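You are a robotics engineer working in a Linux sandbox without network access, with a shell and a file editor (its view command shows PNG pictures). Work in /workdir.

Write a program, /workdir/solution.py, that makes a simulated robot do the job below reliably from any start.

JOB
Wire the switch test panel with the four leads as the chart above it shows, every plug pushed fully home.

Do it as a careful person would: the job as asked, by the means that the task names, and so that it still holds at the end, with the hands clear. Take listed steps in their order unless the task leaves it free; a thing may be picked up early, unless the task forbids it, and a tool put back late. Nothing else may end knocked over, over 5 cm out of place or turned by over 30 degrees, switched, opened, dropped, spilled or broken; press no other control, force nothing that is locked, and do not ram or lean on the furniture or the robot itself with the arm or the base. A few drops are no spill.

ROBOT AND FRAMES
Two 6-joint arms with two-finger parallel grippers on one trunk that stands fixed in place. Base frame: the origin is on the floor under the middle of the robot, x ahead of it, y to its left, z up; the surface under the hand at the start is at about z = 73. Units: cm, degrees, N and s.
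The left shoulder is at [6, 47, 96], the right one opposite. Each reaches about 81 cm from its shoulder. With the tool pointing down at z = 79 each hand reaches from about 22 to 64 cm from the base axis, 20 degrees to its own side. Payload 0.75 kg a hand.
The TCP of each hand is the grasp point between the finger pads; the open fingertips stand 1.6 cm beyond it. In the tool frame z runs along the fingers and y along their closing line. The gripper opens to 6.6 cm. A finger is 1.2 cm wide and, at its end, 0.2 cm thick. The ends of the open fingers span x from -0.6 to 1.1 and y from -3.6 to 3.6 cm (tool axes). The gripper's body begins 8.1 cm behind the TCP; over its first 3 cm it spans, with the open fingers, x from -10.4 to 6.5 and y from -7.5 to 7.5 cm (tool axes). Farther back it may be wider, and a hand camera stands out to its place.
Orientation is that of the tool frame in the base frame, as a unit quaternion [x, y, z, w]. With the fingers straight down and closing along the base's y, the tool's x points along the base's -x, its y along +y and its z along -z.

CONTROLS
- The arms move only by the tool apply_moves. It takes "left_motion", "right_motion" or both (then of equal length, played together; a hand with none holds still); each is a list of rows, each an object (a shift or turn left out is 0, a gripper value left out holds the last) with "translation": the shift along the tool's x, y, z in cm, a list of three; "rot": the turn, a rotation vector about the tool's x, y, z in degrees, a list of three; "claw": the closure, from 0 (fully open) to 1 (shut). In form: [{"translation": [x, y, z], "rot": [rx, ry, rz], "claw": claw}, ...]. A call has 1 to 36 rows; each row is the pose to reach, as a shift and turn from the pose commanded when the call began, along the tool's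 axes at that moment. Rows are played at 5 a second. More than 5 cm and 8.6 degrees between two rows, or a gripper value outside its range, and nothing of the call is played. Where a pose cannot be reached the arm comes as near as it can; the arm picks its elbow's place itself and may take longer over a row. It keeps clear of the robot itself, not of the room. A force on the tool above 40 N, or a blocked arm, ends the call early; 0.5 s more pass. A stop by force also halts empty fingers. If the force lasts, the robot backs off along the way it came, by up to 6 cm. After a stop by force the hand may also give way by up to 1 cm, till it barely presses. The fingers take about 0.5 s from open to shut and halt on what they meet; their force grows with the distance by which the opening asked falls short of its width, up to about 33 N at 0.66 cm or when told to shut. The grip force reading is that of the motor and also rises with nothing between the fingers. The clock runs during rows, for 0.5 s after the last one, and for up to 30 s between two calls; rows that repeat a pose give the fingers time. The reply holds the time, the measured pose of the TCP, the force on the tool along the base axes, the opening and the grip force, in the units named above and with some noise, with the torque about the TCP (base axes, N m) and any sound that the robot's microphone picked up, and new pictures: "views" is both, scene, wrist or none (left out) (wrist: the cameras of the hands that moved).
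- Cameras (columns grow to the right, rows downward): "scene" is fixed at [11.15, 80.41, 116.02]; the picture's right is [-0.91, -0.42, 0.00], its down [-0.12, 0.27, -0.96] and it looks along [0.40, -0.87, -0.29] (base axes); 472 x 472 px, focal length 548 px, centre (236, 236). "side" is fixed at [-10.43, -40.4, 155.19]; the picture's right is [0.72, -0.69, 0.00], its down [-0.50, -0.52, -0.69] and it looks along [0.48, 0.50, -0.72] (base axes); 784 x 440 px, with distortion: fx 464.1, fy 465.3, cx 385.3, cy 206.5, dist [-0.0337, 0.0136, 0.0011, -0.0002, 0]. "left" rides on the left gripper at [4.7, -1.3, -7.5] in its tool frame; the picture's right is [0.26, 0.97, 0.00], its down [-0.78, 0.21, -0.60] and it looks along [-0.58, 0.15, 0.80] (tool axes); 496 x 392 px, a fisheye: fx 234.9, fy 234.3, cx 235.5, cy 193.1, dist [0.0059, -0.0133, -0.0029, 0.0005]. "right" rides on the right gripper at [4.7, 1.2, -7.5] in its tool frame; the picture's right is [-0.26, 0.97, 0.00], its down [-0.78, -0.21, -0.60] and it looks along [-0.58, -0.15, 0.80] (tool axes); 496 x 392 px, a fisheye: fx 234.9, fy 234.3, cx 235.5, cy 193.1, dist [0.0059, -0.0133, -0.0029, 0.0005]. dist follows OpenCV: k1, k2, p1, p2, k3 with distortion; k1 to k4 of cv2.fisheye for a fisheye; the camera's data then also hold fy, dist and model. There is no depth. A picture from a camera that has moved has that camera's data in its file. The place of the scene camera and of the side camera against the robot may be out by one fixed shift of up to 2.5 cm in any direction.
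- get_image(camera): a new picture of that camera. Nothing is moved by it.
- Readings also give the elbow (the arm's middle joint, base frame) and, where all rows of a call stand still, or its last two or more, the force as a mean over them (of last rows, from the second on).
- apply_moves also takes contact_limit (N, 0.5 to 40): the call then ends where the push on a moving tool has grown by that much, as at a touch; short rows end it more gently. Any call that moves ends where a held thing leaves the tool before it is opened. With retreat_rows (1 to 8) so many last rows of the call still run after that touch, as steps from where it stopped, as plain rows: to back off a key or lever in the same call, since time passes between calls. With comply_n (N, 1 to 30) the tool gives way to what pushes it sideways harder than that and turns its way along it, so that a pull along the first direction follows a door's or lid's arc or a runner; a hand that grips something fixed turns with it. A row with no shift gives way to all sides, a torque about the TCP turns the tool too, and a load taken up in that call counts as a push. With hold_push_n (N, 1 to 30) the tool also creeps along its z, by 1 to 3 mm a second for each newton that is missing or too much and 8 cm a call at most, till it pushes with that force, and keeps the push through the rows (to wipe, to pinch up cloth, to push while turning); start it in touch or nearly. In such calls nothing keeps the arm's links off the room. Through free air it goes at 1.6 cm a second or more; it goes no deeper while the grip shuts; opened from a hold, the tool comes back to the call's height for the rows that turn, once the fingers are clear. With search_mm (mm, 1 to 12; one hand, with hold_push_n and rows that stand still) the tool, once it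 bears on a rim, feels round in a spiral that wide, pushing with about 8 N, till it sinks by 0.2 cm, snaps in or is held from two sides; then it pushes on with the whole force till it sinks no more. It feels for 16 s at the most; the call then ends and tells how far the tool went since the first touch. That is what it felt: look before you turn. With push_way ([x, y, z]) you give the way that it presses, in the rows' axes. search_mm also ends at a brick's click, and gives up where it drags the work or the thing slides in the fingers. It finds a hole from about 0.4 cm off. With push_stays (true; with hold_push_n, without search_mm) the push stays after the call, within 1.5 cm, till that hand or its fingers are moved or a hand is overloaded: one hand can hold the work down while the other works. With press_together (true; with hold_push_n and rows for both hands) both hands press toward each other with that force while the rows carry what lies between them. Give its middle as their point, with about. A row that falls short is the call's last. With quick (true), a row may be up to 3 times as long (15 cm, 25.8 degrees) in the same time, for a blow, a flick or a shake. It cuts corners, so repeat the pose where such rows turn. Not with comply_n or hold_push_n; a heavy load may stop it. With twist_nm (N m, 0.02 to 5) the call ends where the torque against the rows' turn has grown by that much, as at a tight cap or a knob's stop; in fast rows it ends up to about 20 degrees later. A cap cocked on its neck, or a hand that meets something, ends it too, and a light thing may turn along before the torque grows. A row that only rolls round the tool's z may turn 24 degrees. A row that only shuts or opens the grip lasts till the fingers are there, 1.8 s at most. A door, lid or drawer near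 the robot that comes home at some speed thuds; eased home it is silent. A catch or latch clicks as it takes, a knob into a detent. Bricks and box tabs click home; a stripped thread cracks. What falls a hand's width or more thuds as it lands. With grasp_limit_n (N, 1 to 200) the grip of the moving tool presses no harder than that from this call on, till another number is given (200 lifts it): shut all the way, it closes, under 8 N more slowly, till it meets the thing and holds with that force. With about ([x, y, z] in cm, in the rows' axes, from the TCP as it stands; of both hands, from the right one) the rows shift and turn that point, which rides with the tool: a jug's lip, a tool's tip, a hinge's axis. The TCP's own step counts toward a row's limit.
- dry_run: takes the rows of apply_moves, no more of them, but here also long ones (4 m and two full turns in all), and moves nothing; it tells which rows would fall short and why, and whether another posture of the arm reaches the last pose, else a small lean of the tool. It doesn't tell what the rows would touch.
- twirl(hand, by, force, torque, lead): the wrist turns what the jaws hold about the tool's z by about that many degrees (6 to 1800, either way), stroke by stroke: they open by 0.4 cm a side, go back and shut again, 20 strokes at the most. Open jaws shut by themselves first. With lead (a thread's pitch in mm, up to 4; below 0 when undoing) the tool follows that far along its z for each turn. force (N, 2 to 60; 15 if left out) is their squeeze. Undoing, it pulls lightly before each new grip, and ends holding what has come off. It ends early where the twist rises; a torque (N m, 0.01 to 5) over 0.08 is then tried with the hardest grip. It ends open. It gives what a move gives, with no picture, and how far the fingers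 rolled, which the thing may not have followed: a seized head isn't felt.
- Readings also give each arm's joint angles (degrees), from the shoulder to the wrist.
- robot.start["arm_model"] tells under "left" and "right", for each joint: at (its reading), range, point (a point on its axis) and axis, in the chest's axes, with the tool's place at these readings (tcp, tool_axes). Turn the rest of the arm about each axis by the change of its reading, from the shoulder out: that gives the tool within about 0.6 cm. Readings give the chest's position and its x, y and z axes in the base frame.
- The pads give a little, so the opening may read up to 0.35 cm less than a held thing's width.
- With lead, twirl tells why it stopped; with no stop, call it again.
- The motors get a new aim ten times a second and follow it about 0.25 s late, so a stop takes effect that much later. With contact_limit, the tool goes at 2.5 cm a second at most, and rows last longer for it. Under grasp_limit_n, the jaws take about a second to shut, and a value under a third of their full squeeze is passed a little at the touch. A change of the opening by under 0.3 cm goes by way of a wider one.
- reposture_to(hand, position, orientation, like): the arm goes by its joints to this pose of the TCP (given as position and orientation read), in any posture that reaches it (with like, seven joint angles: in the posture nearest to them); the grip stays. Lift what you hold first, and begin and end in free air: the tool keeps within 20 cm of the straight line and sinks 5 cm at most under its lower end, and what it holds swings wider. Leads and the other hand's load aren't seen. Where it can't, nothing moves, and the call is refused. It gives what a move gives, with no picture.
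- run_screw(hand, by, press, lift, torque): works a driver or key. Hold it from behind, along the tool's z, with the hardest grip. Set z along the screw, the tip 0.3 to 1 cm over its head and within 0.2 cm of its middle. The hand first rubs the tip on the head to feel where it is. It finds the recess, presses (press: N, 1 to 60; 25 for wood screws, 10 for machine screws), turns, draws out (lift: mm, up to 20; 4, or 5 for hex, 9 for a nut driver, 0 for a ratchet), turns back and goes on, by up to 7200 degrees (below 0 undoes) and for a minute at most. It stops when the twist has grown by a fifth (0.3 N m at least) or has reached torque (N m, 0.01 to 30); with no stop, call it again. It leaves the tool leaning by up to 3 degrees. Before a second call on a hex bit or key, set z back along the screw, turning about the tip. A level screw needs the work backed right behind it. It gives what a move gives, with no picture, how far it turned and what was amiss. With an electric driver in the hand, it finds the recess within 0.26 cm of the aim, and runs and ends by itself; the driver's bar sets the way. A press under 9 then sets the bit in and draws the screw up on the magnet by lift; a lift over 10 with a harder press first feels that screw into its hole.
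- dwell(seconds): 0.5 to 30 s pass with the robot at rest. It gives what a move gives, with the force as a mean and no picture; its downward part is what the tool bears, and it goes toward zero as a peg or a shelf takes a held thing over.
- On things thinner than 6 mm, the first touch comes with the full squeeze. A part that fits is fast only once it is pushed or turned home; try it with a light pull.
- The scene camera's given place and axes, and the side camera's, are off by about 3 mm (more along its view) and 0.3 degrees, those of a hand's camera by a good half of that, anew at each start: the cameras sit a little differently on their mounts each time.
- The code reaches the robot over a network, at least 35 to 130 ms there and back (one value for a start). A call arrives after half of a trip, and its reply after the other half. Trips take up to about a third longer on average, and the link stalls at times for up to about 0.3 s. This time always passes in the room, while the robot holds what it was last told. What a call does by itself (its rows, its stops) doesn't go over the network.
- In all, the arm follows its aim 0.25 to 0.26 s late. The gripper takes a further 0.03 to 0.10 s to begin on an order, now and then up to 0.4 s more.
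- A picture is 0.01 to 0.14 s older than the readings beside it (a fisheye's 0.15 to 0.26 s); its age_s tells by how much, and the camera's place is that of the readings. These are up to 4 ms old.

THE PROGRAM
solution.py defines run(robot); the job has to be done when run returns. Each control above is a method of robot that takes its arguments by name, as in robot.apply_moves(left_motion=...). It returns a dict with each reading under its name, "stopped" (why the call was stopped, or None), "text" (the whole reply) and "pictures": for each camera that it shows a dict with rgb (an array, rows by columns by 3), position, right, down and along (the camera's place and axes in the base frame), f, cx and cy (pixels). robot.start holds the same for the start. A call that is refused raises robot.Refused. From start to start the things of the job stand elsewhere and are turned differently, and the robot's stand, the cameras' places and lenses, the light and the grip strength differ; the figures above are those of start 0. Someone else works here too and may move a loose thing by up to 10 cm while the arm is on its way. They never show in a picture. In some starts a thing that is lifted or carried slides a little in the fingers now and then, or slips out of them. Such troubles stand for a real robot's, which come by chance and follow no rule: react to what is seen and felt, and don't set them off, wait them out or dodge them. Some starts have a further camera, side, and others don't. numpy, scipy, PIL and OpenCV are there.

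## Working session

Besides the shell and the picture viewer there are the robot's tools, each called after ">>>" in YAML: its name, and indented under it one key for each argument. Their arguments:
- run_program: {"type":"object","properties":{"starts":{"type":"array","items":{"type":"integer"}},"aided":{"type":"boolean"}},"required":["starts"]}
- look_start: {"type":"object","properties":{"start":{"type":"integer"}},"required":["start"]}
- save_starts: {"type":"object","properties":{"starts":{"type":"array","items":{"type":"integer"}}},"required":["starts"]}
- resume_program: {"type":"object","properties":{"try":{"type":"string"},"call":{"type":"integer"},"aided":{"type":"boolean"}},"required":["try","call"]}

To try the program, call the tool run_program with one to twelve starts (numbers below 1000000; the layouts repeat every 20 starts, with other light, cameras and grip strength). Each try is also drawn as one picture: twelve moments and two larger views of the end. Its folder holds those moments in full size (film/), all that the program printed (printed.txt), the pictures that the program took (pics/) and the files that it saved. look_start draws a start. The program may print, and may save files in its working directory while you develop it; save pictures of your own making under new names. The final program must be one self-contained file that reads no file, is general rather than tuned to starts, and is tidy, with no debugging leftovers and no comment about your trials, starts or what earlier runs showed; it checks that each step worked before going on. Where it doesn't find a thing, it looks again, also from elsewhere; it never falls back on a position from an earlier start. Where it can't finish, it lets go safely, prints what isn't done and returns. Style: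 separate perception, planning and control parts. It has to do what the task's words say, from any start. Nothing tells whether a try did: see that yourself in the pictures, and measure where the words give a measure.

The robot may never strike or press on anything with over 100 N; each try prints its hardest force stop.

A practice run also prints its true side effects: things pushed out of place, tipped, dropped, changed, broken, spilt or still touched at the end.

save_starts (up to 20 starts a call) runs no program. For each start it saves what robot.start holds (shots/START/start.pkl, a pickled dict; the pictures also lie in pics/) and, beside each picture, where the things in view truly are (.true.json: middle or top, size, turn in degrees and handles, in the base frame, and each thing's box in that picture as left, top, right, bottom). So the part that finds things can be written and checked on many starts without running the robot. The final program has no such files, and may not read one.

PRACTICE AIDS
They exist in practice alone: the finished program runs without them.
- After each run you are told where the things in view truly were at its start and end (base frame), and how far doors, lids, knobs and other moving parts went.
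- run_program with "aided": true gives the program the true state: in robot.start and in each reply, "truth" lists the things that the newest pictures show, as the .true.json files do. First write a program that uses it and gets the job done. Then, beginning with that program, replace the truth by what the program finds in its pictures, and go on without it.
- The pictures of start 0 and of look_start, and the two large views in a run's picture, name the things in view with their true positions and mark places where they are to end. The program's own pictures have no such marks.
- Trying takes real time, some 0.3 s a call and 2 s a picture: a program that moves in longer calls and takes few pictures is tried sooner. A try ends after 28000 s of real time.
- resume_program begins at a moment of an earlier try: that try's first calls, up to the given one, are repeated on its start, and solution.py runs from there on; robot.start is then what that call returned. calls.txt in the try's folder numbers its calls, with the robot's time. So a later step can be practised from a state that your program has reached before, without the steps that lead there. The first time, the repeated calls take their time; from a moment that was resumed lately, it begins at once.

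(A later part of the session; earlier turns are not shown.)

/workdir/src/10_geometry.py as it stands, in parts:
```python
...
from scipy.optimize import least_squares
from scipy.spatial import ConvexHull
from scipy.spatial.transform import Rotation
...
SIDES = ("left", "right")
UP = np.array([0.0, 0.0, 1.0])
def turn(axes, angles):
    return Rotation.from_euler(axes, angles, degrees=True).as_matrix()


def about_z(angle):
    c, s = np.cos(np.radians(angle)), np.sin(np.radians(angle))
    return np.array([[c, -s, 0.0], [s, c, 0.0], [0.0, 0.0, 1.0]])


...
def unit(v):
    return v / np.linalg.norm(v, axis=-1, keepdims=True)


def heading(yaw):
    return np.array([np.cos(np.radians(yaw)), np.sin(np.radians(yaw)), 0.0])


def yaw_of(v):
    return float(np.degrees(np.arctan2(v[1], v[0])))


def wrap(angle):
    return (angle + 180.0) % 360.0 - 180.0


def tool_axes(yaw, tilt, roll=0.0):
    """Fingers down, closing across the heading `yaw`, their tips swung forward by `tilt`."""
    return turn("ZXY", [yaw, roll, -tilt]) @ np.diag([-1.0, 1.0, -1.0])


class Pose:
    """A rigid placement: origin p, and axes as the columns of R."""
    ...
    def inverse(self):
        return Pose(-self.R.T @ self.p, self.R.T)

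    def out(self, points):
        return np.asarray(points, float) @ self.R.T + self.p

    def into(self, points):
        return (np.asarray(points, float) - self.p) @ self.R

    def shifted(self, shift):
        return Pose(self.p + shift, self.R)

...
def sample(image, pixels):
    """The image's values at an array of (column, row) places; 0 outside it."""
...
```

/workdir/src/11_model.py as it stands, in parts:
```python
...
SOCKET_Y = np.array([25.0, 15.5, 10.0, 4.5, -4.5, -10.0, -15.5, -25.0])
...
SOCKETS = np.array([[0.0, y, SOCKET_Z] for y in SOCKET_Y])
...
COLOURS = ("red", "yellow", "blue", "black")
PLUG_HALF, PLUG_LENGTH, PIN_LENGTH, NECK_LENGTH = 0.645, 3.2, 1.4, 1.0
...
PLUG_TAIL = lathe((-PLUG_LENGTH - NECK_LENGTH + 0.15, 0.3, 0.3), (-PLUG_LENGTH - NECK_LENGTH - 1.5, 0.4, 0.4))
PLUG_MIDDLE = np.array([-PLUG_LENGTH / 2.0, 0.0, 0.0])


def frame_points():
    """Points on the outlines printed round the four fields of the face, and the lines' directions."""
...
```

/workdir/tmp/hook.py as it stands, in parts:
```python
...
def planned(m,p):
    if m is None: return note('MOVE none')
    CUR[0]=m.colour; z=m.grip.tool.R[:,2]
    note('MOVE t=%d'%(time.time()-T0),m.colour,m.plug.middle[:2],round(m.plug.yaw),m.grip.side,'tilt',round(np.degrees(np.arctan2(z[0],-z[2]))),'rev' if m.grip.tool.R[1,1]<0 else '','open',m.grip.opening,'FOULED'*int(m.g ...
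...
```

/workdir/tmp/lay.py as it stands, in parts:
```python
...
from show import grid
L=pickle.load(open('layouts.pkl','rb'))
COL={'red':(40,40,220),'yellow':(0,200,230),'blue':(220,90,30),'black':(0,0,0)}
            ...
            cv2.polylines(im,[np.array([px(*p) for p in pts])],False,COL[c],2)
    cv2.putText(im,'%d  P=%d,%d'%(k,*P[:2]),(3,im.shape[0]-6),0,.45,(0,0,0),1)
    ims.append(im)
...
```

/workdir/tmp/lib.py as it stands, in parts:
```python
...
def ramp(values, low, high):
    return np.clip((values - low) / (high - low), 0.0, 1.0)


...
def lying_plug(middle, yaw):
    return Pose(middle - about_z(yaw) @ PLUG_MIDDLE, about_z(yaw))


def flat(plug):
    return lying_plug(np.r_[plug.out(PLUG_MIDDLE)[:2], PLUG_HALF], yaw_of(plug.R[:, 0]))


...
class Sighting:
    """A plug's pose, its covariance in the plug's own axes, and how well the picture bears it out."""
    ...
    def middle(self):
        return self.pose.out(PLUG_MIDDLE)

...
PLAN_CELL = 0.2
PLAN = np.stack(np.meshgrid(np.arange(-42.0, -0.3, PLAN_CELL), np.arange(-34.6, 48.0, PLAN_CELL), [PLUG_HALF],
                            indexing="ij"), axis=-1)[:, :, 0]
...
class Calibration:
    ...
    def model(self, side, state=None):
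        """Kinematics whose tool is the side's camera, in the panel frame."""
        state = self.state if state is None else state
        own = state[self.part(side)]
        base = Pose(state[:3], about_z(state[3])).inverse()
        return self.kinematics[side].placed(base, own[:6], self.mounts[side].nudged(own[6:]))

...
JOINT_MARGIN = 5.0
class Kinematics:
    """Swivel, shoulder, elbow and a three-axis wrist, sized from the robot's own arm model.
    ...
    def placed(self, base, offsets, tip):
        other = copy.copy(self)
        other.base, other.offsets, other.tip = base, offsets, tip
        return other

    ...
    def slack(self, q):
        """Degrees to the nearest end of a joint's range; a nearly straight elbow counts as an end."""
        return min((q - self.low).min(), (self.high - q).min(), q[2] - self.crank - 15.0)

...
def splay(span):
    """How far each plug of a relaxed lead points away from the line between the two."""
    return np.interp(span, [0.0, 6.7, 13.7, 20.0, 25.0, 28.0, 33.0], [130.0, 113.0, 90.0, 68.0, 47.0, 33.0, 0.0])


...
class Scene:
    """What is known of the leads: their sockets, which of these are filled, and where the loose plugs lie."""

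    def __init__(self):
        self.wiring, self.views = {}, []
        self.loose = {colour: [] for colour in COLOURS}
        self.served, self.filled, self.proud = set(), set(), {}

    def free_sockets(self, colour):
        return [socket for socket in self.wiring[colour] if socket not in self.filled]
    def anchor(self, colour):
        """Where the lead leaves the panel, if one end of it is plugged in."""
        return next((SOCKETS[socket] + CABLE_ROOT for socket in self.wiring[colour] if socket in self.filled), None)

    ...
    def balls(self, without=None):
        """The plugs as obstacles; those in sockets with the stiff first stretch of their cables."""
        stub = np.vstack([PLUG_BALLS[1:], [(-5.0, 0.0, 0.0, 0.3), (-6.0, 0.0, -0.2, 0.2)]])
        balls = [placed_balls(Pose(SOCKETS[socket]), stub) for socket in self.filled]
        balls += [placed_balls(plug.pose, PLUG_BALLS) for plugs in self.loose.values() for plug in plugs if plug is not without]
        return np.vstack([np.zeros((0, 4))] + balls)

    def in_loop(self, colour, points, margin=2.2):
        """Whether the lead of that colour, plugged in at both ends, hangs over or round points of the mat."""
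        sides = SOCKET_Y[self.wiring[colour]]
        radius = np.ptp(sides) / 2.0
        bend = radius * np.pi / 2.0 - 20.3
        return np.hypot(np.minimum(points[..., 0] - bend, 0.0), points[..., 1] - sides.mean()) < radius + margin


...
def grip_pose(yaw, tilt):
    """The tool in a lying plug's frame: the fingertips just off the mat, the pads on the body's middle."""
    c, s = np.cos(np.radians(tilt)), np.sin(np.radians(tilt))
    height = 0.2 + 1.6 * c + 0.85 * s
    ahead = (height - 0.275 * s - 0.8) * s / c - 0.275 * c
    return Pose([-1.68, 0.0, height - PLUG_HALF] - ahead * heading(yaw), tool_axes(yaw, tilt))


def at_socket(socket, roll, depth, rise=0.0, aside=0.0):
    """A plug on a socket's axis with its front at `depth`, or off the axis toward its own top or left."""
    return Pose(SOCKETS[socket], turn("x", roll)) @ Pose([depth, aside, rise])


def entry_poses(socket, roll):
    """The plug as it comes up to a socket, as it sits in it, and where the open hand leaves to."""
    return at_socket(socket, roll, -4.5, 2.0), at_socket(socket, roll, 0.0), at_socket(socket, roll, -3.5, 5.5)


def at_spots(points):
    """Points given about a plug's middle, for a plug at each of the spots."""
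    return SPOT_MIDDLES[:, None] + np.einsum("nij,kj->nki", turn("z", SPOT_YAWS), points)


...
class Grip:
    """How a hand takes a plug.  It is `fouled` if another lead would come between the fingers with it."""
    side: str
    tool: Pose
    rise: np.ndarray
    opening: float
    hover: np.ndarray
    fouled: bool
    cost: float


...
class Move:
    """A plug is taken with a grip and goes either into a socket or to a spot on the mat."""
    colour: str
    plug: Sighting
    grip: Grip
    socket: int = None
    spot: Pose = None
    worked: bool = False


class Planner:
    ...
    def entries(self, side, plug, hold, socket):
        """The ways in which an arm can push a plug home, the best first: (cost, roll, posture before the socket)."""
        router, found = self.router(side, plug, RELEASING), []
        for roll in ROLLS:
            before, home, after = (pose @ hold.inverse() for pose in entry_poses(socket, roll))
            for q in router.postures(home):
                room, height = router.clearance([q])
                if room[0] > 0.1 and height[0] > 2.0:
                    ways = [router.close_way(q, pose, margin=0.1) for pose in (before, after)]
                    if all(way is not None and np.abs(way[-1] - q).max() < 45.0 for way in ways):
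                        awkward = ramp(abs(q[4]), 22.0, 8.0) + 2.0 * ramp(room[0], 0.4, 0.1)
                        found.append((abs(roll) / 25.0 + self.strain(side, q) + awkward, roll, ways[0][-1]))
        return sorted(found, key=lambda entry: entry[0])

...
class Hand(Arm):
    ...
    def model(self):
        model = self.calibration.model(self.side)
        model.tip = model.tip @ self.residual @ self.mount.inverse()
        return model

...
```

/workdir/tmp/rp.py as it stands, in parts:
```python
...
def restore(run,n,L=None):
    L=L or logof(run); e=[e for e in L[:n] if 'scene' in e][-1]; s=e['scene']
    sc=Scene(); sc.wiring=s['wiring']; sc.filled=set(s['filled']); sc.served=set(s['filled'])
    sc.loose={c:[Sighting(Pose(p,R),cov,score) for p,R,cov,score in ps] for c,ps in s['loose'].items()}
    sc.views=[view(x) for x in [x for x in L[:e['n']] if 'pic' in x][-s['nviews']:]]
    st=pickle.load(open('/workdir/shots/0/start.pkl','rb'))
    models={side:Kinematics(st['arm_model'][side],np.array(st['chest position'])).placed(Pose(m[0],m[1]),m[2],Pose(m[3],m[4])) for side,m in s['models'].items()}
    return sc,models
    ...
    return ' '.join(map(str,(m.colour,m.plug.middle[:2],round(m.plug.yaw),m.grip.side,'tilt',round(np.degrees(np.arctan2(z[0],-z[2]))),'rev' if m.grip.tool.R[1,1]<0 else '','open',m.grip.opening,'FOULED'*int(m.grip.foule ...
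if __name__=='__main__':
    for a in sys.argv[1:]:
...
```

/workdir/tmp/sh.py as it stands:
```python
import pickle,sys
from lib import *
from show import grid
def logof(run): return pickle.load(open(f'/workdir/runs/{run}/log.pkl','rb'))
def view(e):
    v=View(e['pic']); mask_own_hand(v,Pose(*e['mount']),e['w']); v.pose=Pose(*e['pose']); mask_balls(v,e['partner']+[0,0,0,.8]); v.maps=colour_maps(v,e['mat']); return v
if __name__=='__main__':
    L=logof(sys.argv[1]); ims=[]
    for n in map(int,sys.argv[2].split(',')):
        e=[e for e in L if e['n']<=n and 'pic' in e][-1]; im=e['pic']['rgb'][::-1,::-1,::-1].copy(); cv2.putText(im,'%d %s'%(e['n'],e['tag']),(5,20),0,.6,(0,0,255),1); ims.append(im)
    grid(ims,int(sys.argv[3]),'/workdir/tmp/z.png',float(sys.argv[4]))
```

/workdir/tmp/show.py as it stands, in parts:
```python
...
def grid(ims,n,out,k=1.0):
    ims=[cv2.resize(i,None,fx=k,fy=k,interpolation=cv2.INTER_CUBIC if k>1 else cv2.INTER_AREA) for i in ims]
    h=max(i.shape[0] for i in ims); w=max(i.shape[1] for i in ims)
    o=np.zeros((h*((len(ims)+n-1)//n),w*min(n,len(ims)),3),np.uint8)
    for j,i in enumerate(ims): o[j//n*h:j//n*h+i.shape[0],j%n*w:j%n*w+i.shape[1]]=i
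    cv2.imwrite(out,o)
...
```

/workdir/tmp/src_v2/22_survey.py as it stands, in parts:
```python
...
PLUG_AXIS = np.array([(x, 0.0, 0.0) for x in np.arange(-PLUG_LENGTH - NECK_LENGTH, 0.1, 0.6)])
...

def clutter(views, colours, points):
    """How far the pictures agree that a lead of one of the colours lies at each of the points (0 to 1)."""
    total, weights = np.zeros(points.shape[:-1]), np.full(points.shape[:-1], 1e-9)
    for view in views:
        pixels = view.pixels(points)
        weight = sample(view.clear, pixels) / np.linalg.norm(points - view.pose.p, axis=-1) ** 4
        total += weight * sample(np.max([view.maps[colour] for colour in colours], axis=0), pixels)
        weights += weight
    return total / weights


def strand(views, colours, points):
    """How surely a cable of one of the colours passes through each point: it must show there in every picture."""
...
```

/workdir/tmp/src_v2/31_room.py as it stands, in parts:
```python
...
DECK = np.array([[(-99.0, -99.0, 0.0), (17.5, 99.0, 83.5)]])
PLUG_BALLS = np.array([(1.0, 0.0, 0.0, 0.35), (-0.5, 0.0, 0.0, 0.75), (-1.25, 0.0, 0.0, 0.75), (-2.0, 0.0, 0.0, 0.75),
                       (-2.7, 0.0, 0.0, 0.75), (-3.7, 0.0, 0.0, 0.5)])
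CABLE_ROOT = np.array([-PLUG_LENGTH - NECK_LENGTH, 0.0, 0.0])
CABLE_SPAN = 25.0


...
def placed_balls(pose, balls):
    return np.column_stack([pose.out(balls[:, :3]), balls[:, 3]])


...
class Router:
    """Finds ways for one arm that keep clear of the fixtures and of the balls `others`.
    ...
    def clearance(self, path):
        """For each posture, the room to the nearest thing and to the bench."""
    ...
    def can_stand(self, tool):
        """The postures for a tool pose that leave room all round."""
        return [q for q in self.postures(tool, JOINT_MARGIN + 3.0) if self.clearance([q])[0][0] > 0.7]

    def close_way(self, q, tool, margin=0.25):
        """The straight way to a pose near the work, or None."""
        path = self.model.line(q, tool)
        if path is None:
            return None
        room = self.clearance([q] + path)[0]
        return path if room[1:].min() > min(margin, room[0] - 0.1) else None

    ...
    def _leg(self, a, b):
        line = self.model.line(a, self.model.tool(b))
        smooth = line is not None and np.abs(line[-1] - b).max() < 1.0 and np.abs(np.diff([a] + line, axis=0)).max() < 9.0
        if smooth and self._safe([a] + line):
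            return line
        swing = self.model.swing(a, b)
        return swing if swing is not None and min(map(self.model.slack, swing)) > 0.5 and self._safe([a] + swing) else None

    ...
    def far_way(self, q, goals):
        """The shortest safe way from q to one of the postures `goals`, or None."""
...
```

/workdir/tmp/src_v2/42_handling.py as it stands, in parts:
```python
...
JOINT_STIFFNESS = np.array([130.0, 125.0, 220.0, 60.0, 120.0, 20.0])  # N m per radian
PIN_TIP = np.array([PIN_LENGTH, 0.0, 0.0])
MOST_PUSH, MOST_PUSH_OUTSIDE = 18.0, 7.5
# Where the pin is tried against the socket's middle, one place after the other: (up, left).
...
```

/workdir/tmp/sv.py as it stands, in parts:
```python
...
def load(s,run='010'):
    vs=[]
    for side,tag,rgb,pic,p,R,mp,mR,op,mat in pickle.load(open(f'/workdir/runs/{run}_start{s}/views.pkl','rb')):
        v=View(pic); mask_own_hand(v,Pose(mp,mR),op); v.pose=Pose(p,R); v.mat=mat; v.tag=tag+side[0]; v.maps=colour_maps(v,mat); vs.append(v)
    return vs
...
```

```bash
cd /workdir && cp -r src tmp/src_v3 && python3 - <<'E'
import re
def sub(path,old,new,count=1):
    s=open(path).read(); assert s.count(old)>=1,(path,old); open(path,'w').write(s.replace(old,new,count))
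sub('src/10_geometry.py','''def heading(yaw):
    return np.array([np.cos(np.radians(yaw)), np.sin(np.radians(yaw)), 0.0])


def yaw_of(v):
    return float(np.degrees(np.arctan2(v[1], v[0])))
''','''def heading(yaw):
    return np.stack([np.cos(np.radians(yaw)), np.sin(np.radians(yaw)), np.zeros_like(yaw)], axis=-1)


def yaw_of(v):
    return np.degrees(np.arctan2(np.asarray(v)[..., 1], np.asarray(v)[..., 0]))
''')
sub('src/22_survey.py','''def clutter(views, colours, points):
    """How far the pictures agree that a lead of one of the colours lies at each of the points (0 to 1)."""
    total, weights = np.zeros(points.shape[:-1]), np.full(points.shape[:-1], 1e-9)
    for view in views:
        pixels = view.pixels(points)
        weight = sample(view.clear, pixels) / np.linalg.norm(points - view.pose.p, axis=-1) ** 4
        total += weight * sample(np.max([view.maps[colour] for colour in colours], axis=0), pixels)
        weights += weight
    return total / weights
''','''def plan_maps(views):
    """For each colour a map of the bench from above: how far the pictures agree that its lead lies there."""
    points = PLAN - 0.35 * UP
    totals, weights = dict.fromkeys(COLOURS, 0.0), 1e-9
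    for view in views:
        pixels = view.pixels(points)
        weight = sample(view.clear, pixels) / np.linalg.norm(points - view.pose.p, axis=-1) ** 4
        totals = {colour: total + weight * sample(view.maps[colour], pixels) for colour, total in totals.items()}
        weights = weights + weight
    return {colour: (total / weights).astype(np.float32) for colour, total in totals.items()}


def on_plan(plan, points):
    return sample(plan, (points - PLAN[0, 0])[..., 1::-1] / PLAN_CELL)


def trace_cable(plan, plug, length=13):
    """Poses along the cable behind a lying plug, one for each cm as far as the map shows it."""
    poses = [flat(plug) @ Pose(CABLE_ROOT)]
    behind = np.array([(x, 0.0, 0.0) for x in (-0.5, -1.0, -1.5, -2.0)])
    while len(poses) <= length:
        bends = [poses[-1] @ Pose(R=about_z(bend)) for bend in (0, -6, 6, -12, 12, -20, 20)]
        best = max(bends, key=lambda pose: on_plan(plan, pose.out(behind)).mean())
        if on_plan(plan, best.out(behind)).mean() < 0.15:
            break
        poses.append(best @ Pose(behind[1]))
    return poses[1:]
''')
sub('src/31_room.py','''CABLE_ROOT = np.array([-PLUG_LENGTH - NECK_LENGTH, 0.0, 0.0])
CABLE_SPAN = 25.0
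''','''CABLE_SPAN, CARRYING_HEIGHT = 25.0, 20.0
''')
sub('src/11_model.py','''PLUG_MIDDLE = np.array([-PLUG_LENGTH / 2.0, 0.0, 0.0])
''','''PLUG_MIDDLE = np.array([-PLUG_LENGTH / 2.0, 0.0, 0.0])
PIN_TIP = np.array([PIN_LENGTH, 0.0, 0.0])
CABLE_ROOT = np.array([-PLUG_LENGTH - NECK_LENGTH, 0.0, 0.0])
''')
sub('src/42_handling.py','''PIN_TIP = np.array([PIN_LENGTH, 0.0, 0.0])
''','')
s=open('src/31_room.py').read().rstrip('\n')
s+='''

    def _aloft(self, q, height, tether):
        """The posture with the held plug raised from q to `height`, or as far as a cable from `tether` lets it."""
        tool = self.model.tool(q)
        root = (tool @ self.hold).out(CABLE_ROOT)
        back = min(-6.0 - (tool @ self.hold).out(PIN_TIP)[0], 0.0)
        span = np.linalg.norm((root + [back, 0.0, 0.0] - tether)[:2])
        rise = min(height, tether[2] + np.sqrt(max((CABLE_SPAN - 1.0) ** 2 - span ** 2, 0.0))) - root[2]
        line = self.model.line(q, tool.shifted([back, 0.0, rise])) if rise > 2.0 else [q]
        return line and line[-1]

    def lofty_way(self, q, goal, tether):
        """A way for the held plug that lifts its cable over what lies between: up, across and down."""
        travel = np.linalg.norm((self.model.tool(goal).p - self.model.tool(q).p)[:2])
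        for share in (1.0, 0.75, 0.5):
            vias = [self._aloft(end, share * min(6.0 + 0.7 * travel, CARRYING_HEIGHT), tether) for end in (q, goal)]
            if all(via is not None for via in vias):
                legs = [self._leg(a, b) for a, b in zip([q] + vias, vias + [goal])]
                if all(legs):
                    return sum(legs, [])
        return self.far_way(q, [goal])


'''
open('src/31_room.py','w').write(s)
E
cat > src/32_moves.py <<'E'
# ======================================================================================
# Planning: what a springy lead does when one of its plugs is moved
# ======================================================================================

LEAD_SPAN = 27.0
BENCH_SIDES = (-35.0, 46.0)
SPLINE = np.array([((1 - t) ** 3, 3 * t * (1 - t) ** 2, 3 * t ** 2 * (1 - t), t ** 3) for t in np.linspace(0.0, 1.0, 16)])


def splay(span):
    """How far each plug of a relaxed lead points away from the line between the two."""
    return np.interp(span, [0.0, 6.7, 13.7, 20.0, 25.0, 28.0, 33.0], [130.0, 113.0, 90.0, 68.0, 47.0, 33.0, 0.0])


def lead_after(other, middles, yaws):
    """For new places of a plug: the strain on its lead in degrees, and the middles and yaws of its other plug."""
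    chord = (middles - other.out(PLUG_MIDDLE)) * [1.0, 1.0, 0.0] + 1e-9
    span, bearing = np.linalg.norm(chord, axis=-1), yaw_of(chord)
    way = np.where(wrap(bearing - yaws) > 0.0, 1.0, -1.0)
    facing = bearing - way * (180.0 - splay(span))
    return (np.abs(wrap(yaws - bearing + way * splay(span))),
            other.out(PLUG_MIDDLE) + unit(chord) * np.maximum(span - LEAD_SPAN, 0.0)[:, None],
            wrap(facing + np.clip(wrap(yaw_of(other.R[:, 0]) - facing), -20.0, 20.0)))


def lead_lay(middles, yaws, other_middles, other_yaws):
    """Points on the mat along a lead with its plugs at these places: a spline that leaves each by its tail."""
    reach = np.interp(np.linalg.norm(middles - other_middles, axis=-1), [0.0, LEAD_SPAN], [26.0, 16.0])[..., None]
    corners = [middles, middles - reach * heading(yaws), other_middles - reach * heading(other_yaws), other_middles]
    return (SPLINE @ np.stack(corners, axis=-2))[..., :2]


def gaps_to(points, others):
    """The distance on the mat from each of the points to the nearest of the others."""
    return cKDTree(others[:, :2]).query(points[..., :2])[0]


class Scene:
    """What is known of the leads: their sockets, which of these are filled, and where the loose plugs lie."""

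    def __init__(self):
        self.wiring, self.views = {}, []
        self.loose = {colour: [] for colour in COLOURS}
        self.served, self.filled, self.snapped, self.proud = set(), set(), set(), {}

    def free_sockets(self, colour):
        return [socket for socket in self.wiring[colour] if socket not in self.filled]

    def anchor(self, colour):
        """Where the lead leaves the panel, if one end of it is plugged in."""
        return next((SOCKETS[socket] + CABLE_ROOT for socket in self.wiring[colour] if socket in self.filled), None)

    def ends(self, colour, without=None):
        """The poses of a lead's plugs, as far as they are known."""
        return ([Pose(SOCKETS[socket]) for socket in self.wiring[colour] if socket in self.filled]
                + [plug.pose for plug in self.loose[colour] if plug is not without])

    def lay(self, colours):
        """Points on the mat along the leads of these colours."""
        points = [np.zeros((0, 2))]
        for colour in colours:
            ends = [(end.out(PLUG_MIDDLE), yaw_of(end.R[:, 0])) for end in self.ends(colour)]
            points += [lead_lay(*ends[0], *ends[1])] if len(ends) == 2 else [middle[None, :2] for middle, _ in ends]
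        return np.vstack(points)

    def balls(self, without=None):
        """The plugs as obstacles; those in sockets with the stiff first stretch of their cables."""
        stub = np.vstack([PLUG_BALLS[1:], [(-5.0, 0.0, 0.0, 0.3), (-6.0, 0.0, -0.2, 0.2)]])
        balls = [placed_balls(Pose(SOCKETS[socket]), stub) for socket in self.filled]
        balls += [placed_balls(plug.pose, PLUG_BALLS) for plugs in self.loose.values() for plug in plugs if plug is not without]
        return np.vstack([np.zeros((0, 4))] + balls)

    def in_loop(self, colour, points, margin=2.2):
        """Whether the lead of that colour, plugged in at both ends, hangs over or round points of the mat."""
        sides = SOCKET_Y[self.wiring[colour]]
        radius = np.ptp(sides) / 2.0
        bend = radius * np.pi / 2.0 - 20.3
        margin = margin + 2.5 * ramp(points[..., 0], -10.0, -7.0)
        return np.hypot(np.minimum(points[..., 0] - bend, 0.0), points[..., 1] - sides.mean()) < radius + margin


# ======================================================================================
# Planning: which plug goes where, and how it is held
# ======================================================================================

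# Grips as (yaw of the hand against the plug, tilt, cost).  A plug is pushed home only from behind.
PUSHING_GRIPS = [(0.0, 40.0, 0.0), (0.0, 33.0, 0.3), (0.0, 46.0, 1.0)]
CARRYING_GRIPS = PUSHING_GRIPS + [(0.0, 18.0, 0.6), (0.0, 0.0, 0.8), (180.0, 0.0, 1.5), (180.0, 20.0, 1.5), (180.0, 40.0, 1.5)]
CABLE_GRIPS = [(0.0, 30.0, 3.0), (0.0, 5.0, 3.0), (180.0, 20.0, 3.5)]
OPENINGS = (3.2, 2.5, 1.9)
HOLDING, RELEASING = 1.3, 2.6
ROLLS = (0.0, 15.0, -15.0, 28.0, -28.0, 40.0, -40.0)
SPOTS = np.array([(x, y, PLUG_HALF, yaw) for yaw in np.arange(-140.0, 141.0, 20.0)
                  for x in np.arange(-26.5, -8.0, 1.5) for y in np.arange(-30.0, 41.0, 2.0)])
SPOT_MIDDLES, SPOT_YAWS = SPOTS[:, :3], SPOTS[:, 3]
FOOTPRINT = np.array([(x, y, 0.0) for x in np.arange(-2.4, 3.1, 0.9) for y in np.arange(-2.0, 2.1, 0.4)])
FINGER_SWEEP = np.array(list(itertools.product(np.arange(-0.4, 1.3, 0.4), np.linspace(-0.5, 0.5, 11), np.arange(-4.0, 1.5, 0.35))))


def grip_pose(yaw, tilt):
    """The tool in a lying plug's frame: the fingertips just off the mat, the pads on the body's middle."""
    c, s = np.cos(np.radians(tilt)), np.sin(np.radians(tilt))
    height = 0.2 + 1.6 * c + 0.85 * s
    ahead = (height - 0.275 * s - 0.8) * s / c - 0.275 * c
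    return Pose([-1.68, 0.0, height - PLUG_HALF] - ahead * heading(yaw), tool_axes(yaw, tilt))


def at_socket(socket, roll, depth, rise=0.0, aside=0.0):
    """A plug on a socket's axis with its front at `depth`, or off the axis toward its own top or left."""
    return Pose(SOCKETS[socket], turn("x", roll)) @ Pose([depth, aside, rise])


def entry_poses(socket, roll):
    """The plug as it comes up to a socket, as it sits in it, and where the open hand leaves to."""
    return at_socket(socket, roll, -4.5, 2.0), at_socket(socket, roll, 0.0), at_socket(socket, roll, -3.5, 5.5)


def at_spots(points):
    """Points given about a plug's middle, for a plug at each of the spots."""
    return SPOT_MIDDLES[:, None] + np.einsum("nij,kj->nki", turn("z", SPOT_YAWS), points)


def hemmed_in(middles, yaws):
    """How far plugs lie too near the panel for a hand, which is the wider the more they are turned (0 to 1)."""
    return ramp(middles[..., 0] + 9.0 * np.abs(np.sin(np.radians(yaws))), -5.0, -1.0)


@dataclass
class Grip:
    """How a hand takes a plug.  It is `fouled` if another lead would come between the fingers with it."""
    side: str
    tool: Pose
    by_cable: bool
    rise: np.ndarray
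    opening: float
    hover: np.ndarray
    fouled: bool
    cost: float

    def on(self, plug):
        return (flat if self.by_cable else resting)(plug.pose) @ self.tool


@dataclass
class Move:
    """A plug is taken with a grip and goes either into a socket or to a spot on the mat."""
    colour: str
    plug: Sighting
    grip: Grip
    cost: float
    socket: int = None
    spot: Pose = None
    worked: bool = False


class Reach:
    """What the arms can do with a plug in a scene.  `models` are their kinematics."""

    def __init__(self, models, scene):
        self.models, self.scene = models, scene
        self.plan = plan_maps(scene.views)
        self.usual_entries = {}

    def router(self, side, plug, opening, hold=None, anchor=None):
        return Router(self.models[side], self.scene.balls(plug), opening, hold, anchor)

    def strain(self, side, q):
        return 15.0 / max(self.models[side].slack(q), 1.0)

    def fouled(self, colour, tool, opening):
        points = tool.out(FINGER_SWEEP * [1.0, opening + 0.2, 1.0])
        others = [other for other in COLOURS if other != colour]
        return (strand(self.scene.views, others, points[points[:, 2] > 0.3]) > 0.45).sum() > 2

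    def grips_at(self, colour, plug, tool, cost, by_cable=False):
        """The ways in which the arms can come down on a plug with the tool at a pose in its frame."""
        pose = (flat if by_cable else resting)(plug.pose) @ tool
        rises = [8.0 * UP + back * pose.R[:, 2] * [1.0, 1.0, 0.0] for back in (-4.5, 0.0)] + [np.array([-4.0, 0.0, 5.0])]
        found = []
        for side in SIDES:
            routers = [self.router(side, plug, opening) for opening in OPENINGS]
            for q in routers[0].postures(pose):
                options = []
                for (narrow, router), rise in itertools.product(enumerate(routers), rises):
                    if all(option.fouled and option.opening > OPENINGS[narrow] for option in options) and router.clearance([q])[0][0] > 0.25:
                        way = router.close_way(q, pose.shifted(rise))
                        if way is not None and router.model.slack(way[-1]) > JOINT_MARGIN:
                            fouled = self.fouled(colour, pose, OPENINGS[narrow])
                            total = cost + 0.6 * narrow + 4.0 * fouled + self.strain(side, q)
                            options.append(Grip(side, tool, by_cable, rise, OPENINGS[narrow], way[-1], fouled, total))
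                found += sorted(options, key=lambda grip: grip.cost)[:1]
        return found

    def grips(self, colour, plug, kinds):
        return [grip for yaw, tilt, cost in kinds for grip in self.grips_at(colour, plug, grip_pose(yaw, tilt), cost)]

    def cable_grips(self, colour, plug):
        """Grips on the cable, as near the plug as there is room."""
        found = []
        for distance, pose in list(enumerate(trace_cable(self.plan[colour], plug.pose)))[::2]:
            stretch = flat(plug.pose).inverse() @ pose @ Pose([1.68, 0.0, -0.2])
            if sum(not grip.fouled for grip in found) < 4:
                found += [grip for yaw, tilt, cost in CABLE_GRIPS
                          for grip in self.grips_at(colour, plug, stretch @ grip_pose(yaw, tilt), cost + 0.2 * distance, True)]
        return found

    def entries(self, side, plug, hold, socket):
        """The ways in which an arm can push a plug home, the best first: (cost, roll, posture before the socket)."""
        router, found = self.router(side, plug, RELEASING), []
        for roll in ROLLS:
            before, home, after = (pose @ hold.inverse() for pose in entry_poses(socket, roll))
            for q in router.postures(home):
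                room, height = router.clearance([q])
                if room[0] > 0.1 and height[0] > 2.0:
                    ways = [router.close_way(q, pose, margin=0.1) for pose in (before, after)]
                    if all(way is not None and np.abs(way[-1] - q).max() < 45.0 for way in ways):
                        awkward = ramp(abs(q[4]), 22.0, 8.0) + 2.0 * ramp(room[0], 0.4, 0.1)
                        found.append((abs(roll) / 25.0 + self.strain(side, q) + awkward, roll, ways[0][-1]))
        return sorted(found, key=lambda entry: entry[0])

    def entries_with(self, side, tool, socket):
        """The best few entries for a plug that is held as planned."""
        key = (side, socket, round(tool.R[2, 2], 3))
        if key not in self.usual_entries:
            self.usual_entries[key] = self.entries(side, None, tool.inverse(), socket)[:4]
        return self.usual_entries[key]

    def effort(self, plug, middle, yaw, sockets):
        """The cost for one arm to take a plug from a place, turned a little either way, into one of the sockets."""
        least = 4.0
        for side, (_, tilt, cost) in itertools.product(SIDES, PUSHING_GRIPS):
            tool = grip_pose(0.0, tilt)
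            cost += min((entry[0] for socket in sockets for entry in self.entries_with(side, tool, socket)), default=np.inf)
            if cost < least:
                router = self.router(side, plug, OPENINGS[0])
                if all(router.can_stand(lying_plug(middle, yaw + swing) @ tool) for swing in (0.0, -15.0, 15.0)):
                    least = cost
        return least

    def can_carry(self, colour, plug, grip, goals):
        """Whether the held plug can go from above its place to one of the postures `goals`."""
        router = self.router(grip.side, plug, HOLDING, grip.tool.inverse(), self.scene.anchor(colour))
        return router.far_way(grip.hover, goals) is not None


class Planner(Reach):
    """Chooses the next move; `history` holds the moves made so far."""

    def __init__(self, models, scene, history):
        super().__init__(models, scene)
        self.history = history
        self.lately = list(itertools.takewhile(lambda move: move.socket is None or not move.worked, reversed(history)))
        self.finished = [colour for colour in COLOURS if not scene.free_sockets(colour)]

    def repeats(self, plug, grip):
        """The cost of trying again what has gone wrong before, or has left the plug where it was."""
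        near = [move.grip for move in self.history[-8:] if np.linalg.norm(move.plug.middle - plug.middle) < 2.0]
        return sum(2.0 if other.side == grip.side and np.allclose(other.tool.R, grip.tool.R, atol=0.05)
                   else 1.0 * (other.by_cable == grip.by_cable) for other in near)

    def lead_costs(self, colour, plug, middles, yaws, loops, lasting):
        """The cost of what putting a plug at each of some places does to its lead and to the others.

        The other plug is to stay out of the `loops` of those leads.  A lead that is laid down for `lasting`
        must lie relaxed and off the other loose ones.
        """
        scene, ends = self.scene, self.scene.ends(colour, without=plug)
        if not ends:
            return np.zeros(len(middles))
        strain, places, facings = lead_after(ends[0], middles, yaws)
        old = ends[0].out(PLUG_MIDDLE)
        drag = np.linalg.norm(places - old, axis=1)
        ease, care = (18.0, 1.0) if lasting else (45.0, 0.3)
        costs = np.maximum(strain - ease, 0.0) / ease
        others = [lead for lead in COLOURS if lead != colour]
        if scene.anchor(colour) is None:
            costs += 0.08 * drag + 1.5 * ramp(np.abs(facings), 70.0, 130.0) + 2.0 * hemmed_in(places, facings)
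            track = old + np.linspace(0.25, 1.0, 4)[:, None] * (places - old)[:, None]
            costs += 2.5 * ramp(drag, 0.5, 4.0) * ramp(gaps_to(track, scene.lay(others)), 4.0, 2.0).max(axis=1)
            costs += 1.5 * np.any([scene.in_loop(lead, places) for lead in loops], axis=0)
            costs += 2.0 * ramp(np.linalg.norm((places - middles)[:, :2], axis=1), 10.0, 5.0) * (not lasting)
        else:
            costs, facings = np.where(drag > 0.0, np.inf, costs), np.zeros(len(middles))
        lay = lead_lay(middles, yaws, places, facings)
        unfinished = scene.lay([lead for lead in others if lead not in self.finished])
        costs += care * np.minimum(0.6 * ramp(gaps_to(lay, unfinished), 3.0, 1.5).sum(axis=1), 4.0)
        beyond = np.maximum(lay[..., 1] - BENCH_SIDES[1], BENCH_SIDES[0] - lay[..., 1])
        behind = DECK[0, 1, 0] - self.models["left"].base.into(np.insert(lay, 2, 0.0, axis=-1))[..., 0]
        return costs + 0.3 * np.maximum(np.maximum(beyond, behind), 0.0).max(axis=1)

    def first_end_cost(self, colour, plug, socket):
        """What it costs the other end of a loose lead if this plug goes into that socket."""
        place, ends = (SOCKETS[[socket]] + PLUG_MIDDLE, np.zeros(1)), self.scene.ends(colour, without=plug)
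        if not ends or self.scene.anchor(colour) is not None:
            return 0.0
        _, (middle,), (yaw,) = lead_after(ends[0], *place)
        mate = next(other for other in self.scene.loose[colour] if other is not plug)
        effort = self.effort(mate, middle, yaw, [other for other in self.scene.wiring[colour] if other != socket])
        return self.lead_costs(colour, plug, *place, self.finished, False)[0] + 0.5 * effort

    def plugging(self, colour):
        """The best move that takes a plug of the lead straight into a socket."""
        options = []
        for plug in self.scene.loose[colour]:
            grips = self.grips(colour, plug, PUSHING_GRIPS)
            for socket in self.scene.free_sockets(colour) if grips else []:
                lead = self.first_end_cost(colour, plug, socket)
                for grip in grips:
                    for entry, _, q in self.entries_with(grip.side, grip.tool, socket):
                        cost = lead + grip.cost + self.repeats(plug, grip) + entry + np.abs(q - grip.hover)[3:].sum() / 200.0
                        options.append((Move(colour, plug, grip, cost, socket), q))
        options.sort(key=lambda option: option[0].cost)
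        return next((move for move, q in options[:20] if self.can_carry(colour, move.plug, move.grip, [q])), None)

    def spot_costs(self, colour, plug, out_of=None):
        """For each spot, how little it suits the plug, which is to make room for the loop of lead `out_of`."""
        scene = self.scene
        loops = self.finished + [out_of] * (out_of is not None)
        clutter = np.max([self.plan[lead] for lead in COLOURS if lead != colour], axis=0)
        costs = 8.0 * on_plan(clutter, at_spots(FOOTPRINT)).mean(axis=1) + 2.0 * hemmed_in(SPOT_MIDDLES, SPOT_YAWS)
        costs += self.lead_costs(colour, plug, SPOT_MIDDLES, SPOT_YAWS, loops, True) + 0.006 * np.abs(SPOT_YAWS)
        distance = np.linalg.norm(SPOT_MIDDLES - plug.middle, axis=1)
        costs += 0.02 * distance + (0.06 if out_of is None else 0.03) * gaps_to(SPOT_MIDDLES, SOCKETS[scene.free_sockets(colour)])
        for lead in COLOURS:
            cost = np.inf if lead == out_of else 3.0 if lead in loops else 0.5 * (out_of is not None and lead != colour)
            costs[scene.in_loop(lead, SPOT_MIDDLES, 3.0)] += cost
        gaps = gaps_to(at_spots(PLUG_AXIS[::2] - PLUG_MIDDLE), scene.balls(plug)).min(axis=1)
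        moved = distance + np.abs(wrap(SPOT_YAWS - plug.yaw)) / 10.0
        return np.where((gaps > 3.0) & (moved > 4.0), costs + 1.5 * ramp(gaps, 5.5, 3.0), np.inf)

    def shifting(self, colour, plug, out_of=None):
        """The best move that lays a plug where it can be taken to a socket, and clear of lead `out_of`'s loop."""
        grips = self.grips(colour, plug, CARRYING_GRIPS)
        if min((grip.cost + self.repeats(plug, grip) for grip in grips), default=np.inf) > 4.0:
            grips += self.cable_grips(colour, plug)
        grips = sorted(((grip.cost + self.repeats(plug, grip), grip) for grip in grips), key=lambda option: option[0])
        costs = self.spot_costs(colour, plug, out_of)
        # With a loose or fouled grip the plug is only drawn a little way.
        drawn = 0.3 * np.maximum(np.linalg.norm(SPOT_MIDDLES - plug.middle, axis=1) - 9.0, 0.0) + np.abs(wrap(SPOT_YAWS - plug.yaw)) / 60.0
        routers = {side: self.router(side, plug, RELEASING) for side in SIDES}
        best, tries = Move(colour, plug, None, np.inf), 0
        for index in np.argsort(costs)[:1200] if grips else []:
            if costs[index] + grips[0][0] >= best.cost or tries > 60:
                break
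            spot, effort = lying_plug(SPOT_MIDDLES[index], SPOT_YAWS[index]), None
            for cost, grip in grips:
                cost += costs[index] + drawn[index] * (grip.by_cable or grip.fouled)
                router, tool = routers[grip.side], spot @ grip.tool
                postures = router.can_stand(tool) if cost + (effort or 0.0) < best.cost else []
                if postures and effort is None:
                    effort = self.effort(plug, SPOT_MIDDLES[index], SPOT_YAWS[index], self.scene.free_sockets(colour))
                if postures and cost + effort < best.cost:
                    goals = [way[-1] for q in postures if (way := router.close_way(q, tool.shifted(5.0 * UP)))]
                    tries += 1
                    if goals and self.can_carry(colour, plug, grip, goals):
                        best = Move(colour, plug, grip, cost + effort, spot=spot)
        return best if best.grip is not None else None

    def in_the_way(self, colour):
        """The other leads' plugs under this lead's loop, the easiest to clear first: (cost, colour, plug)."""
        found = [(1.0 + min(self.spot_costs(other, plug, colour).min(), 10.0), other, plug) for other in COLOURS if other != colour
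                 for plug in self.scene.loose[other] if self.scene.in_loop(colour, plug.middle)]
        return sorted(found, key=lambda item: item[0])

    def next_move(self):
        """A lead that is begun is finished first.  Before a lead is plugged in, its loop's place is cleared."""
        scene = self.scene
        leads = [colour for colour in COLOURS if scene.loose[colour]]
        tries = {colour: sum(move.colour == colour for move in self.lately) for colour in leads}
        blockers = {colour: self.in_the_way(colour) if len(self.lately) < 7 else [] for colour in leads}
        leads.sort(key=lambda colour: (tries[colour] // 4, len(scene.free_sockets(colour)), sum(item[0] for item in blockers[colour])))
        for colour in leads:
            for _, other, plug in blockers[colour]:
                if tries[other] < 4 and (move := self.shifting(other, plug, out_of=colour)):
                    return move
            plugging = self.plugging(colour)
            if plugging is not None and plugging.cost < 6.5 + 2.0 * tries[colour]:
                return plugging
            shifts = filter(None, [self.shifting(colour, plug) for plug in scene.loose[colour]])
            if move := min(shifts, key=lambda shift: shift.cost, default=plugging):
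                return move
        return None


E
sed -i 's/from scipy.spatial import ConvexHull/from scipy.spatial import ConvexHull, cKDTree/; /from scipy.optimize import least_squares/d' src/10_geometry.py; grep -n least_squares src/*.py; ./build.sh tmp/hook.py; cd tmp; cat pl.py
```

```text
from sv import *
import sys
def models_for(s):
    st=pickle.load(open(f'/workdir/shots/{s%20}/start.pkl','rb'))
    x,_=LAY[s%20]
    base=Pose([x[0],x[1],73]).inverse()
    return {side:Kinematics(st['arm_model'][side],np.array(st['chest position'])).placed(base,np.zeros(6),Pose()) for side in SIDES}
for s in map(int,sys.argv[1].split(',')):
    t=time.time()
    sc=Scene(); sc.views=load(s); sc.wiring=read_chart(sc.views)
    for c in COLOURS: sc.loose[c]=locate_plugs(sc.views,c,2,[])
    print(s,LAY[s%20][0],'%.1f'%(time.time()-t),' '.join(c+':'+' '.join('(%.1f,%.1f,%.0f)'%(*p.middle[:2],p.yaw) for p in ps) for c,ps in sc.loose.items()))
    t=time.time()
    m=Planner(models_for(s),sc,[]).next_move()
    z=m.grip.tool.R[:,2]
    print('   %.1fs'%(time.time()-t),m.colour,m.plug.middle[:2],round(m.plug.yaw),m.grip.side,'tilt',round(np.degrees(np.arctan2(z[0],-z[2]))),'rev' if m.grip.tool.R[1,1]<0 else '','open',m.grip.opening,'FOULED'*int(m.grip.fouled),'->',m.socket if m.spot is None else (m.spot.out(PLUG_MIDDLE)[:2],round(yaw_of(m.spot.R[:,0]))))
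```

```bash
cd /workdir/tmp && cat > sim.py <<'E'
import lib
from rp import *
LAY=pickle.load(open('layouts.pkl','rb'))
COL={'red':(40,40,220),'yellow':(0,200,230),'blue':(220,90,30),'black':(0,0,0)}
S=3.4
def px(x,y): return (int((47-y)*S),int((3-x)*S))
def dense(p): return np.vstack([a+np.linspace(0,1,12)[:,None]*(b-a) for a,b in zip(p,p[1:])])
def draw(sc,P,text):
    im=np.full((int(43*S),int(85*S),3),225,np.uint8)
    cv2.rectangle(im,px(3,30),px(0,-30),(150,150,150),-1); cv2.line(im,px(17.5-P[0],47),px(17.5-P[0],-40),(90,90,90),1)
    for c in COLOURS:
        cv2.polylines(im,[np.array([px(*p) for p in sc.lay([c])])],False,COL[c],1)
        for e in sc.ends(c): cv2.line(im,px(*e.p[:2]),px(*e.out([-3.6,0,0])[:2]),COL[c],4)
    cv2.putText(im,text,(3,im.shape[0]-4),0,.38,(0,0,0),1); return im
def fake_plan(sc):
    out={}
    for c in COLOURS:
        im=np.zeros(PLAN.shape[:2],np.float32); cv2.polylines(im,[((sc.lay([c])-PLAN[0,0,:2])[:,::-1]/PLAN_CELL).astype(int)],False,1.0,2)
        for e in sc.ends(c): cv2.polylines(im,[((e.out([(0,0,0),(-3.6,0,0)])-PLAN[0,0])[:,1::-1]/PLAN_CELL).astype(int)],False,1.0,6)
        out[c]=im
    return out
def simulate(k,sc=None,models=None):
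    P,T=LAY[k%20]; st=pickle.load(open('/workdir/shots/0/start.pkl','rb'))
    if sc is None:
        models={side:Kinematics(st['arm_model'][side],np.array(st['chest position'])).placed(Pose([P[0],P[1],73]).inverse(),np.zeros(6),Pose()) for side in SIDES}
        sc=Scene(); sc.wiring=dict(red=[0,1],yellow=[2,4],blue=[3,5],black=[6,7])
        for c in COLOURS:
            sc.loose[c]=[Sighting(lying_plug(np.r_[np.array(t['centre'][:2])-P[:2],PLUG_HALF]-0.2*heading(t['yaw']+90.0),t['yaw']+90.0),np.eye(6),1) for t in T if t['name']==c+' plug']
    lib.plan_maps=lambda views: fake_plan(sc)
    Reach.fouled=lambda self,colour,tool,opening: gaps_to(tool.out([0.3,0,0.8]),dense(sc.lay([c for c in COLOURS if c!=colour])))<0.25*opening
    hist=[]; ims=[draw(sc,P,'%d P=%d,%d'%(k,*P[:2]))]; t0=time.time()
    while len(sc.filled)<8 and len(hist)<24:
        m=Planner(models,sc,hist).next_move()
        if m is None: print(k,'DEAD END'); break
        m.worked=True; hist.append(m)
        mates=[p for p in sc.loose[m.colour] if p is not m.plug]
        new=Pose(SOCKETS[m.socket]) if m.spot is None else m.spot
        sc.loose[m.colour]=[] if m.spot is None else [Sighting(new,np.eye(6),1)]
        if m.spot is None: sc.filled.add(m.socket)
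        for p in mates:
            _,(mid,),(yaw,)=lead_after(p.pose,new.out(PLUG_MIDDLE)[None],np.array([yaw_of(new.R[:,0])]))
            sc.loose[m.colour].append(Sighting(lying_plug(mid,yaw),np.eye(6),1))
        ims.append(draw(sc,P,'%s %s %.1f %s'%(m.colour,m.grip.side,m.cost,'F'*int(m.grip.fouled)+'C'*m.grip.by_cable)))
    print(k,len(hist),'moves %.0fs'%(time.time()-t0),' '.join(m.colour[::2][:3]+m.grip.side[0].upper()+('F'*int(m.grip.fouled))+('C'*m.grip.by_cable)+('>%d'%m.socket if m.spot is None else '(%d,%d,%d)'%(*m.spot.out(PLUG_MIDDLE)[:2].round(),round(yaw_of(m.spot.R[:,0]))))+':%.0f'%m.cost for m in hist),flush=True)
    return ims
if __name__=='__main__':
    for k in map(int,sys.argv[1].split(',')): grid(simulate(k),5,'sim%d.png'%k,1.0)
E
(python3 sim.py 4,11 &  python3 sim.py 8,10; wait)
```

```text
4 12 moves 21s yloL(-18,14,0):3 yloL(-12,30,0):2 rdR(-22,-10,-20):3 rdL>1:3 rdL>0:3 bakL(-20,-10,-40):2 buR>5:3 buR>3:4 bakR>6:6 bakR>7:3 yloL>2:2 yloL>4:3
8 13 moves 23s rdR(-18,10,20):5 bakR(-24,2,-40):3 yloL>2:5 yloL(-18,-6,-60):6 yloR>4:2 rdR(-25,-4,-40):4 buR>5:2 buR>3:2 bakR(-12,-14,-40):4 rdL>0:2 rdL>1:2 bakR>7:3 bakR>6:1
11 12 moves 17s bakL(-16,-6,-20):3 yloL>2:3 yloL>4:3 bakL(-20,0,0):2 rdR(-18,12,60):5 rdL>1:6 rdL>0:5 bakR(-20,-10,0):2 buR>5:2 buL>3:3 bakR>6:1 bakR>7:1
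10 11 moves 16s yloL(-16,12,-20):2 rdL>1:3 rdL>0:2 bakL(-14,-12,0):3 buL>5:5 buR(-13,-20,-60):5 buL>3:2 bakL>6:3 bakR>7:1 yloL>2:1 yloL>4:1
```

```bash
cd /workdir/tmp && python3 -c "
import cv2,numpy as np
ims=[cv2.imread('sim%d.png'%k) for k in (4,11,8)]
cv2.imwrite('z.png',np.vstack(ims))"
```

```text
(no output)
```

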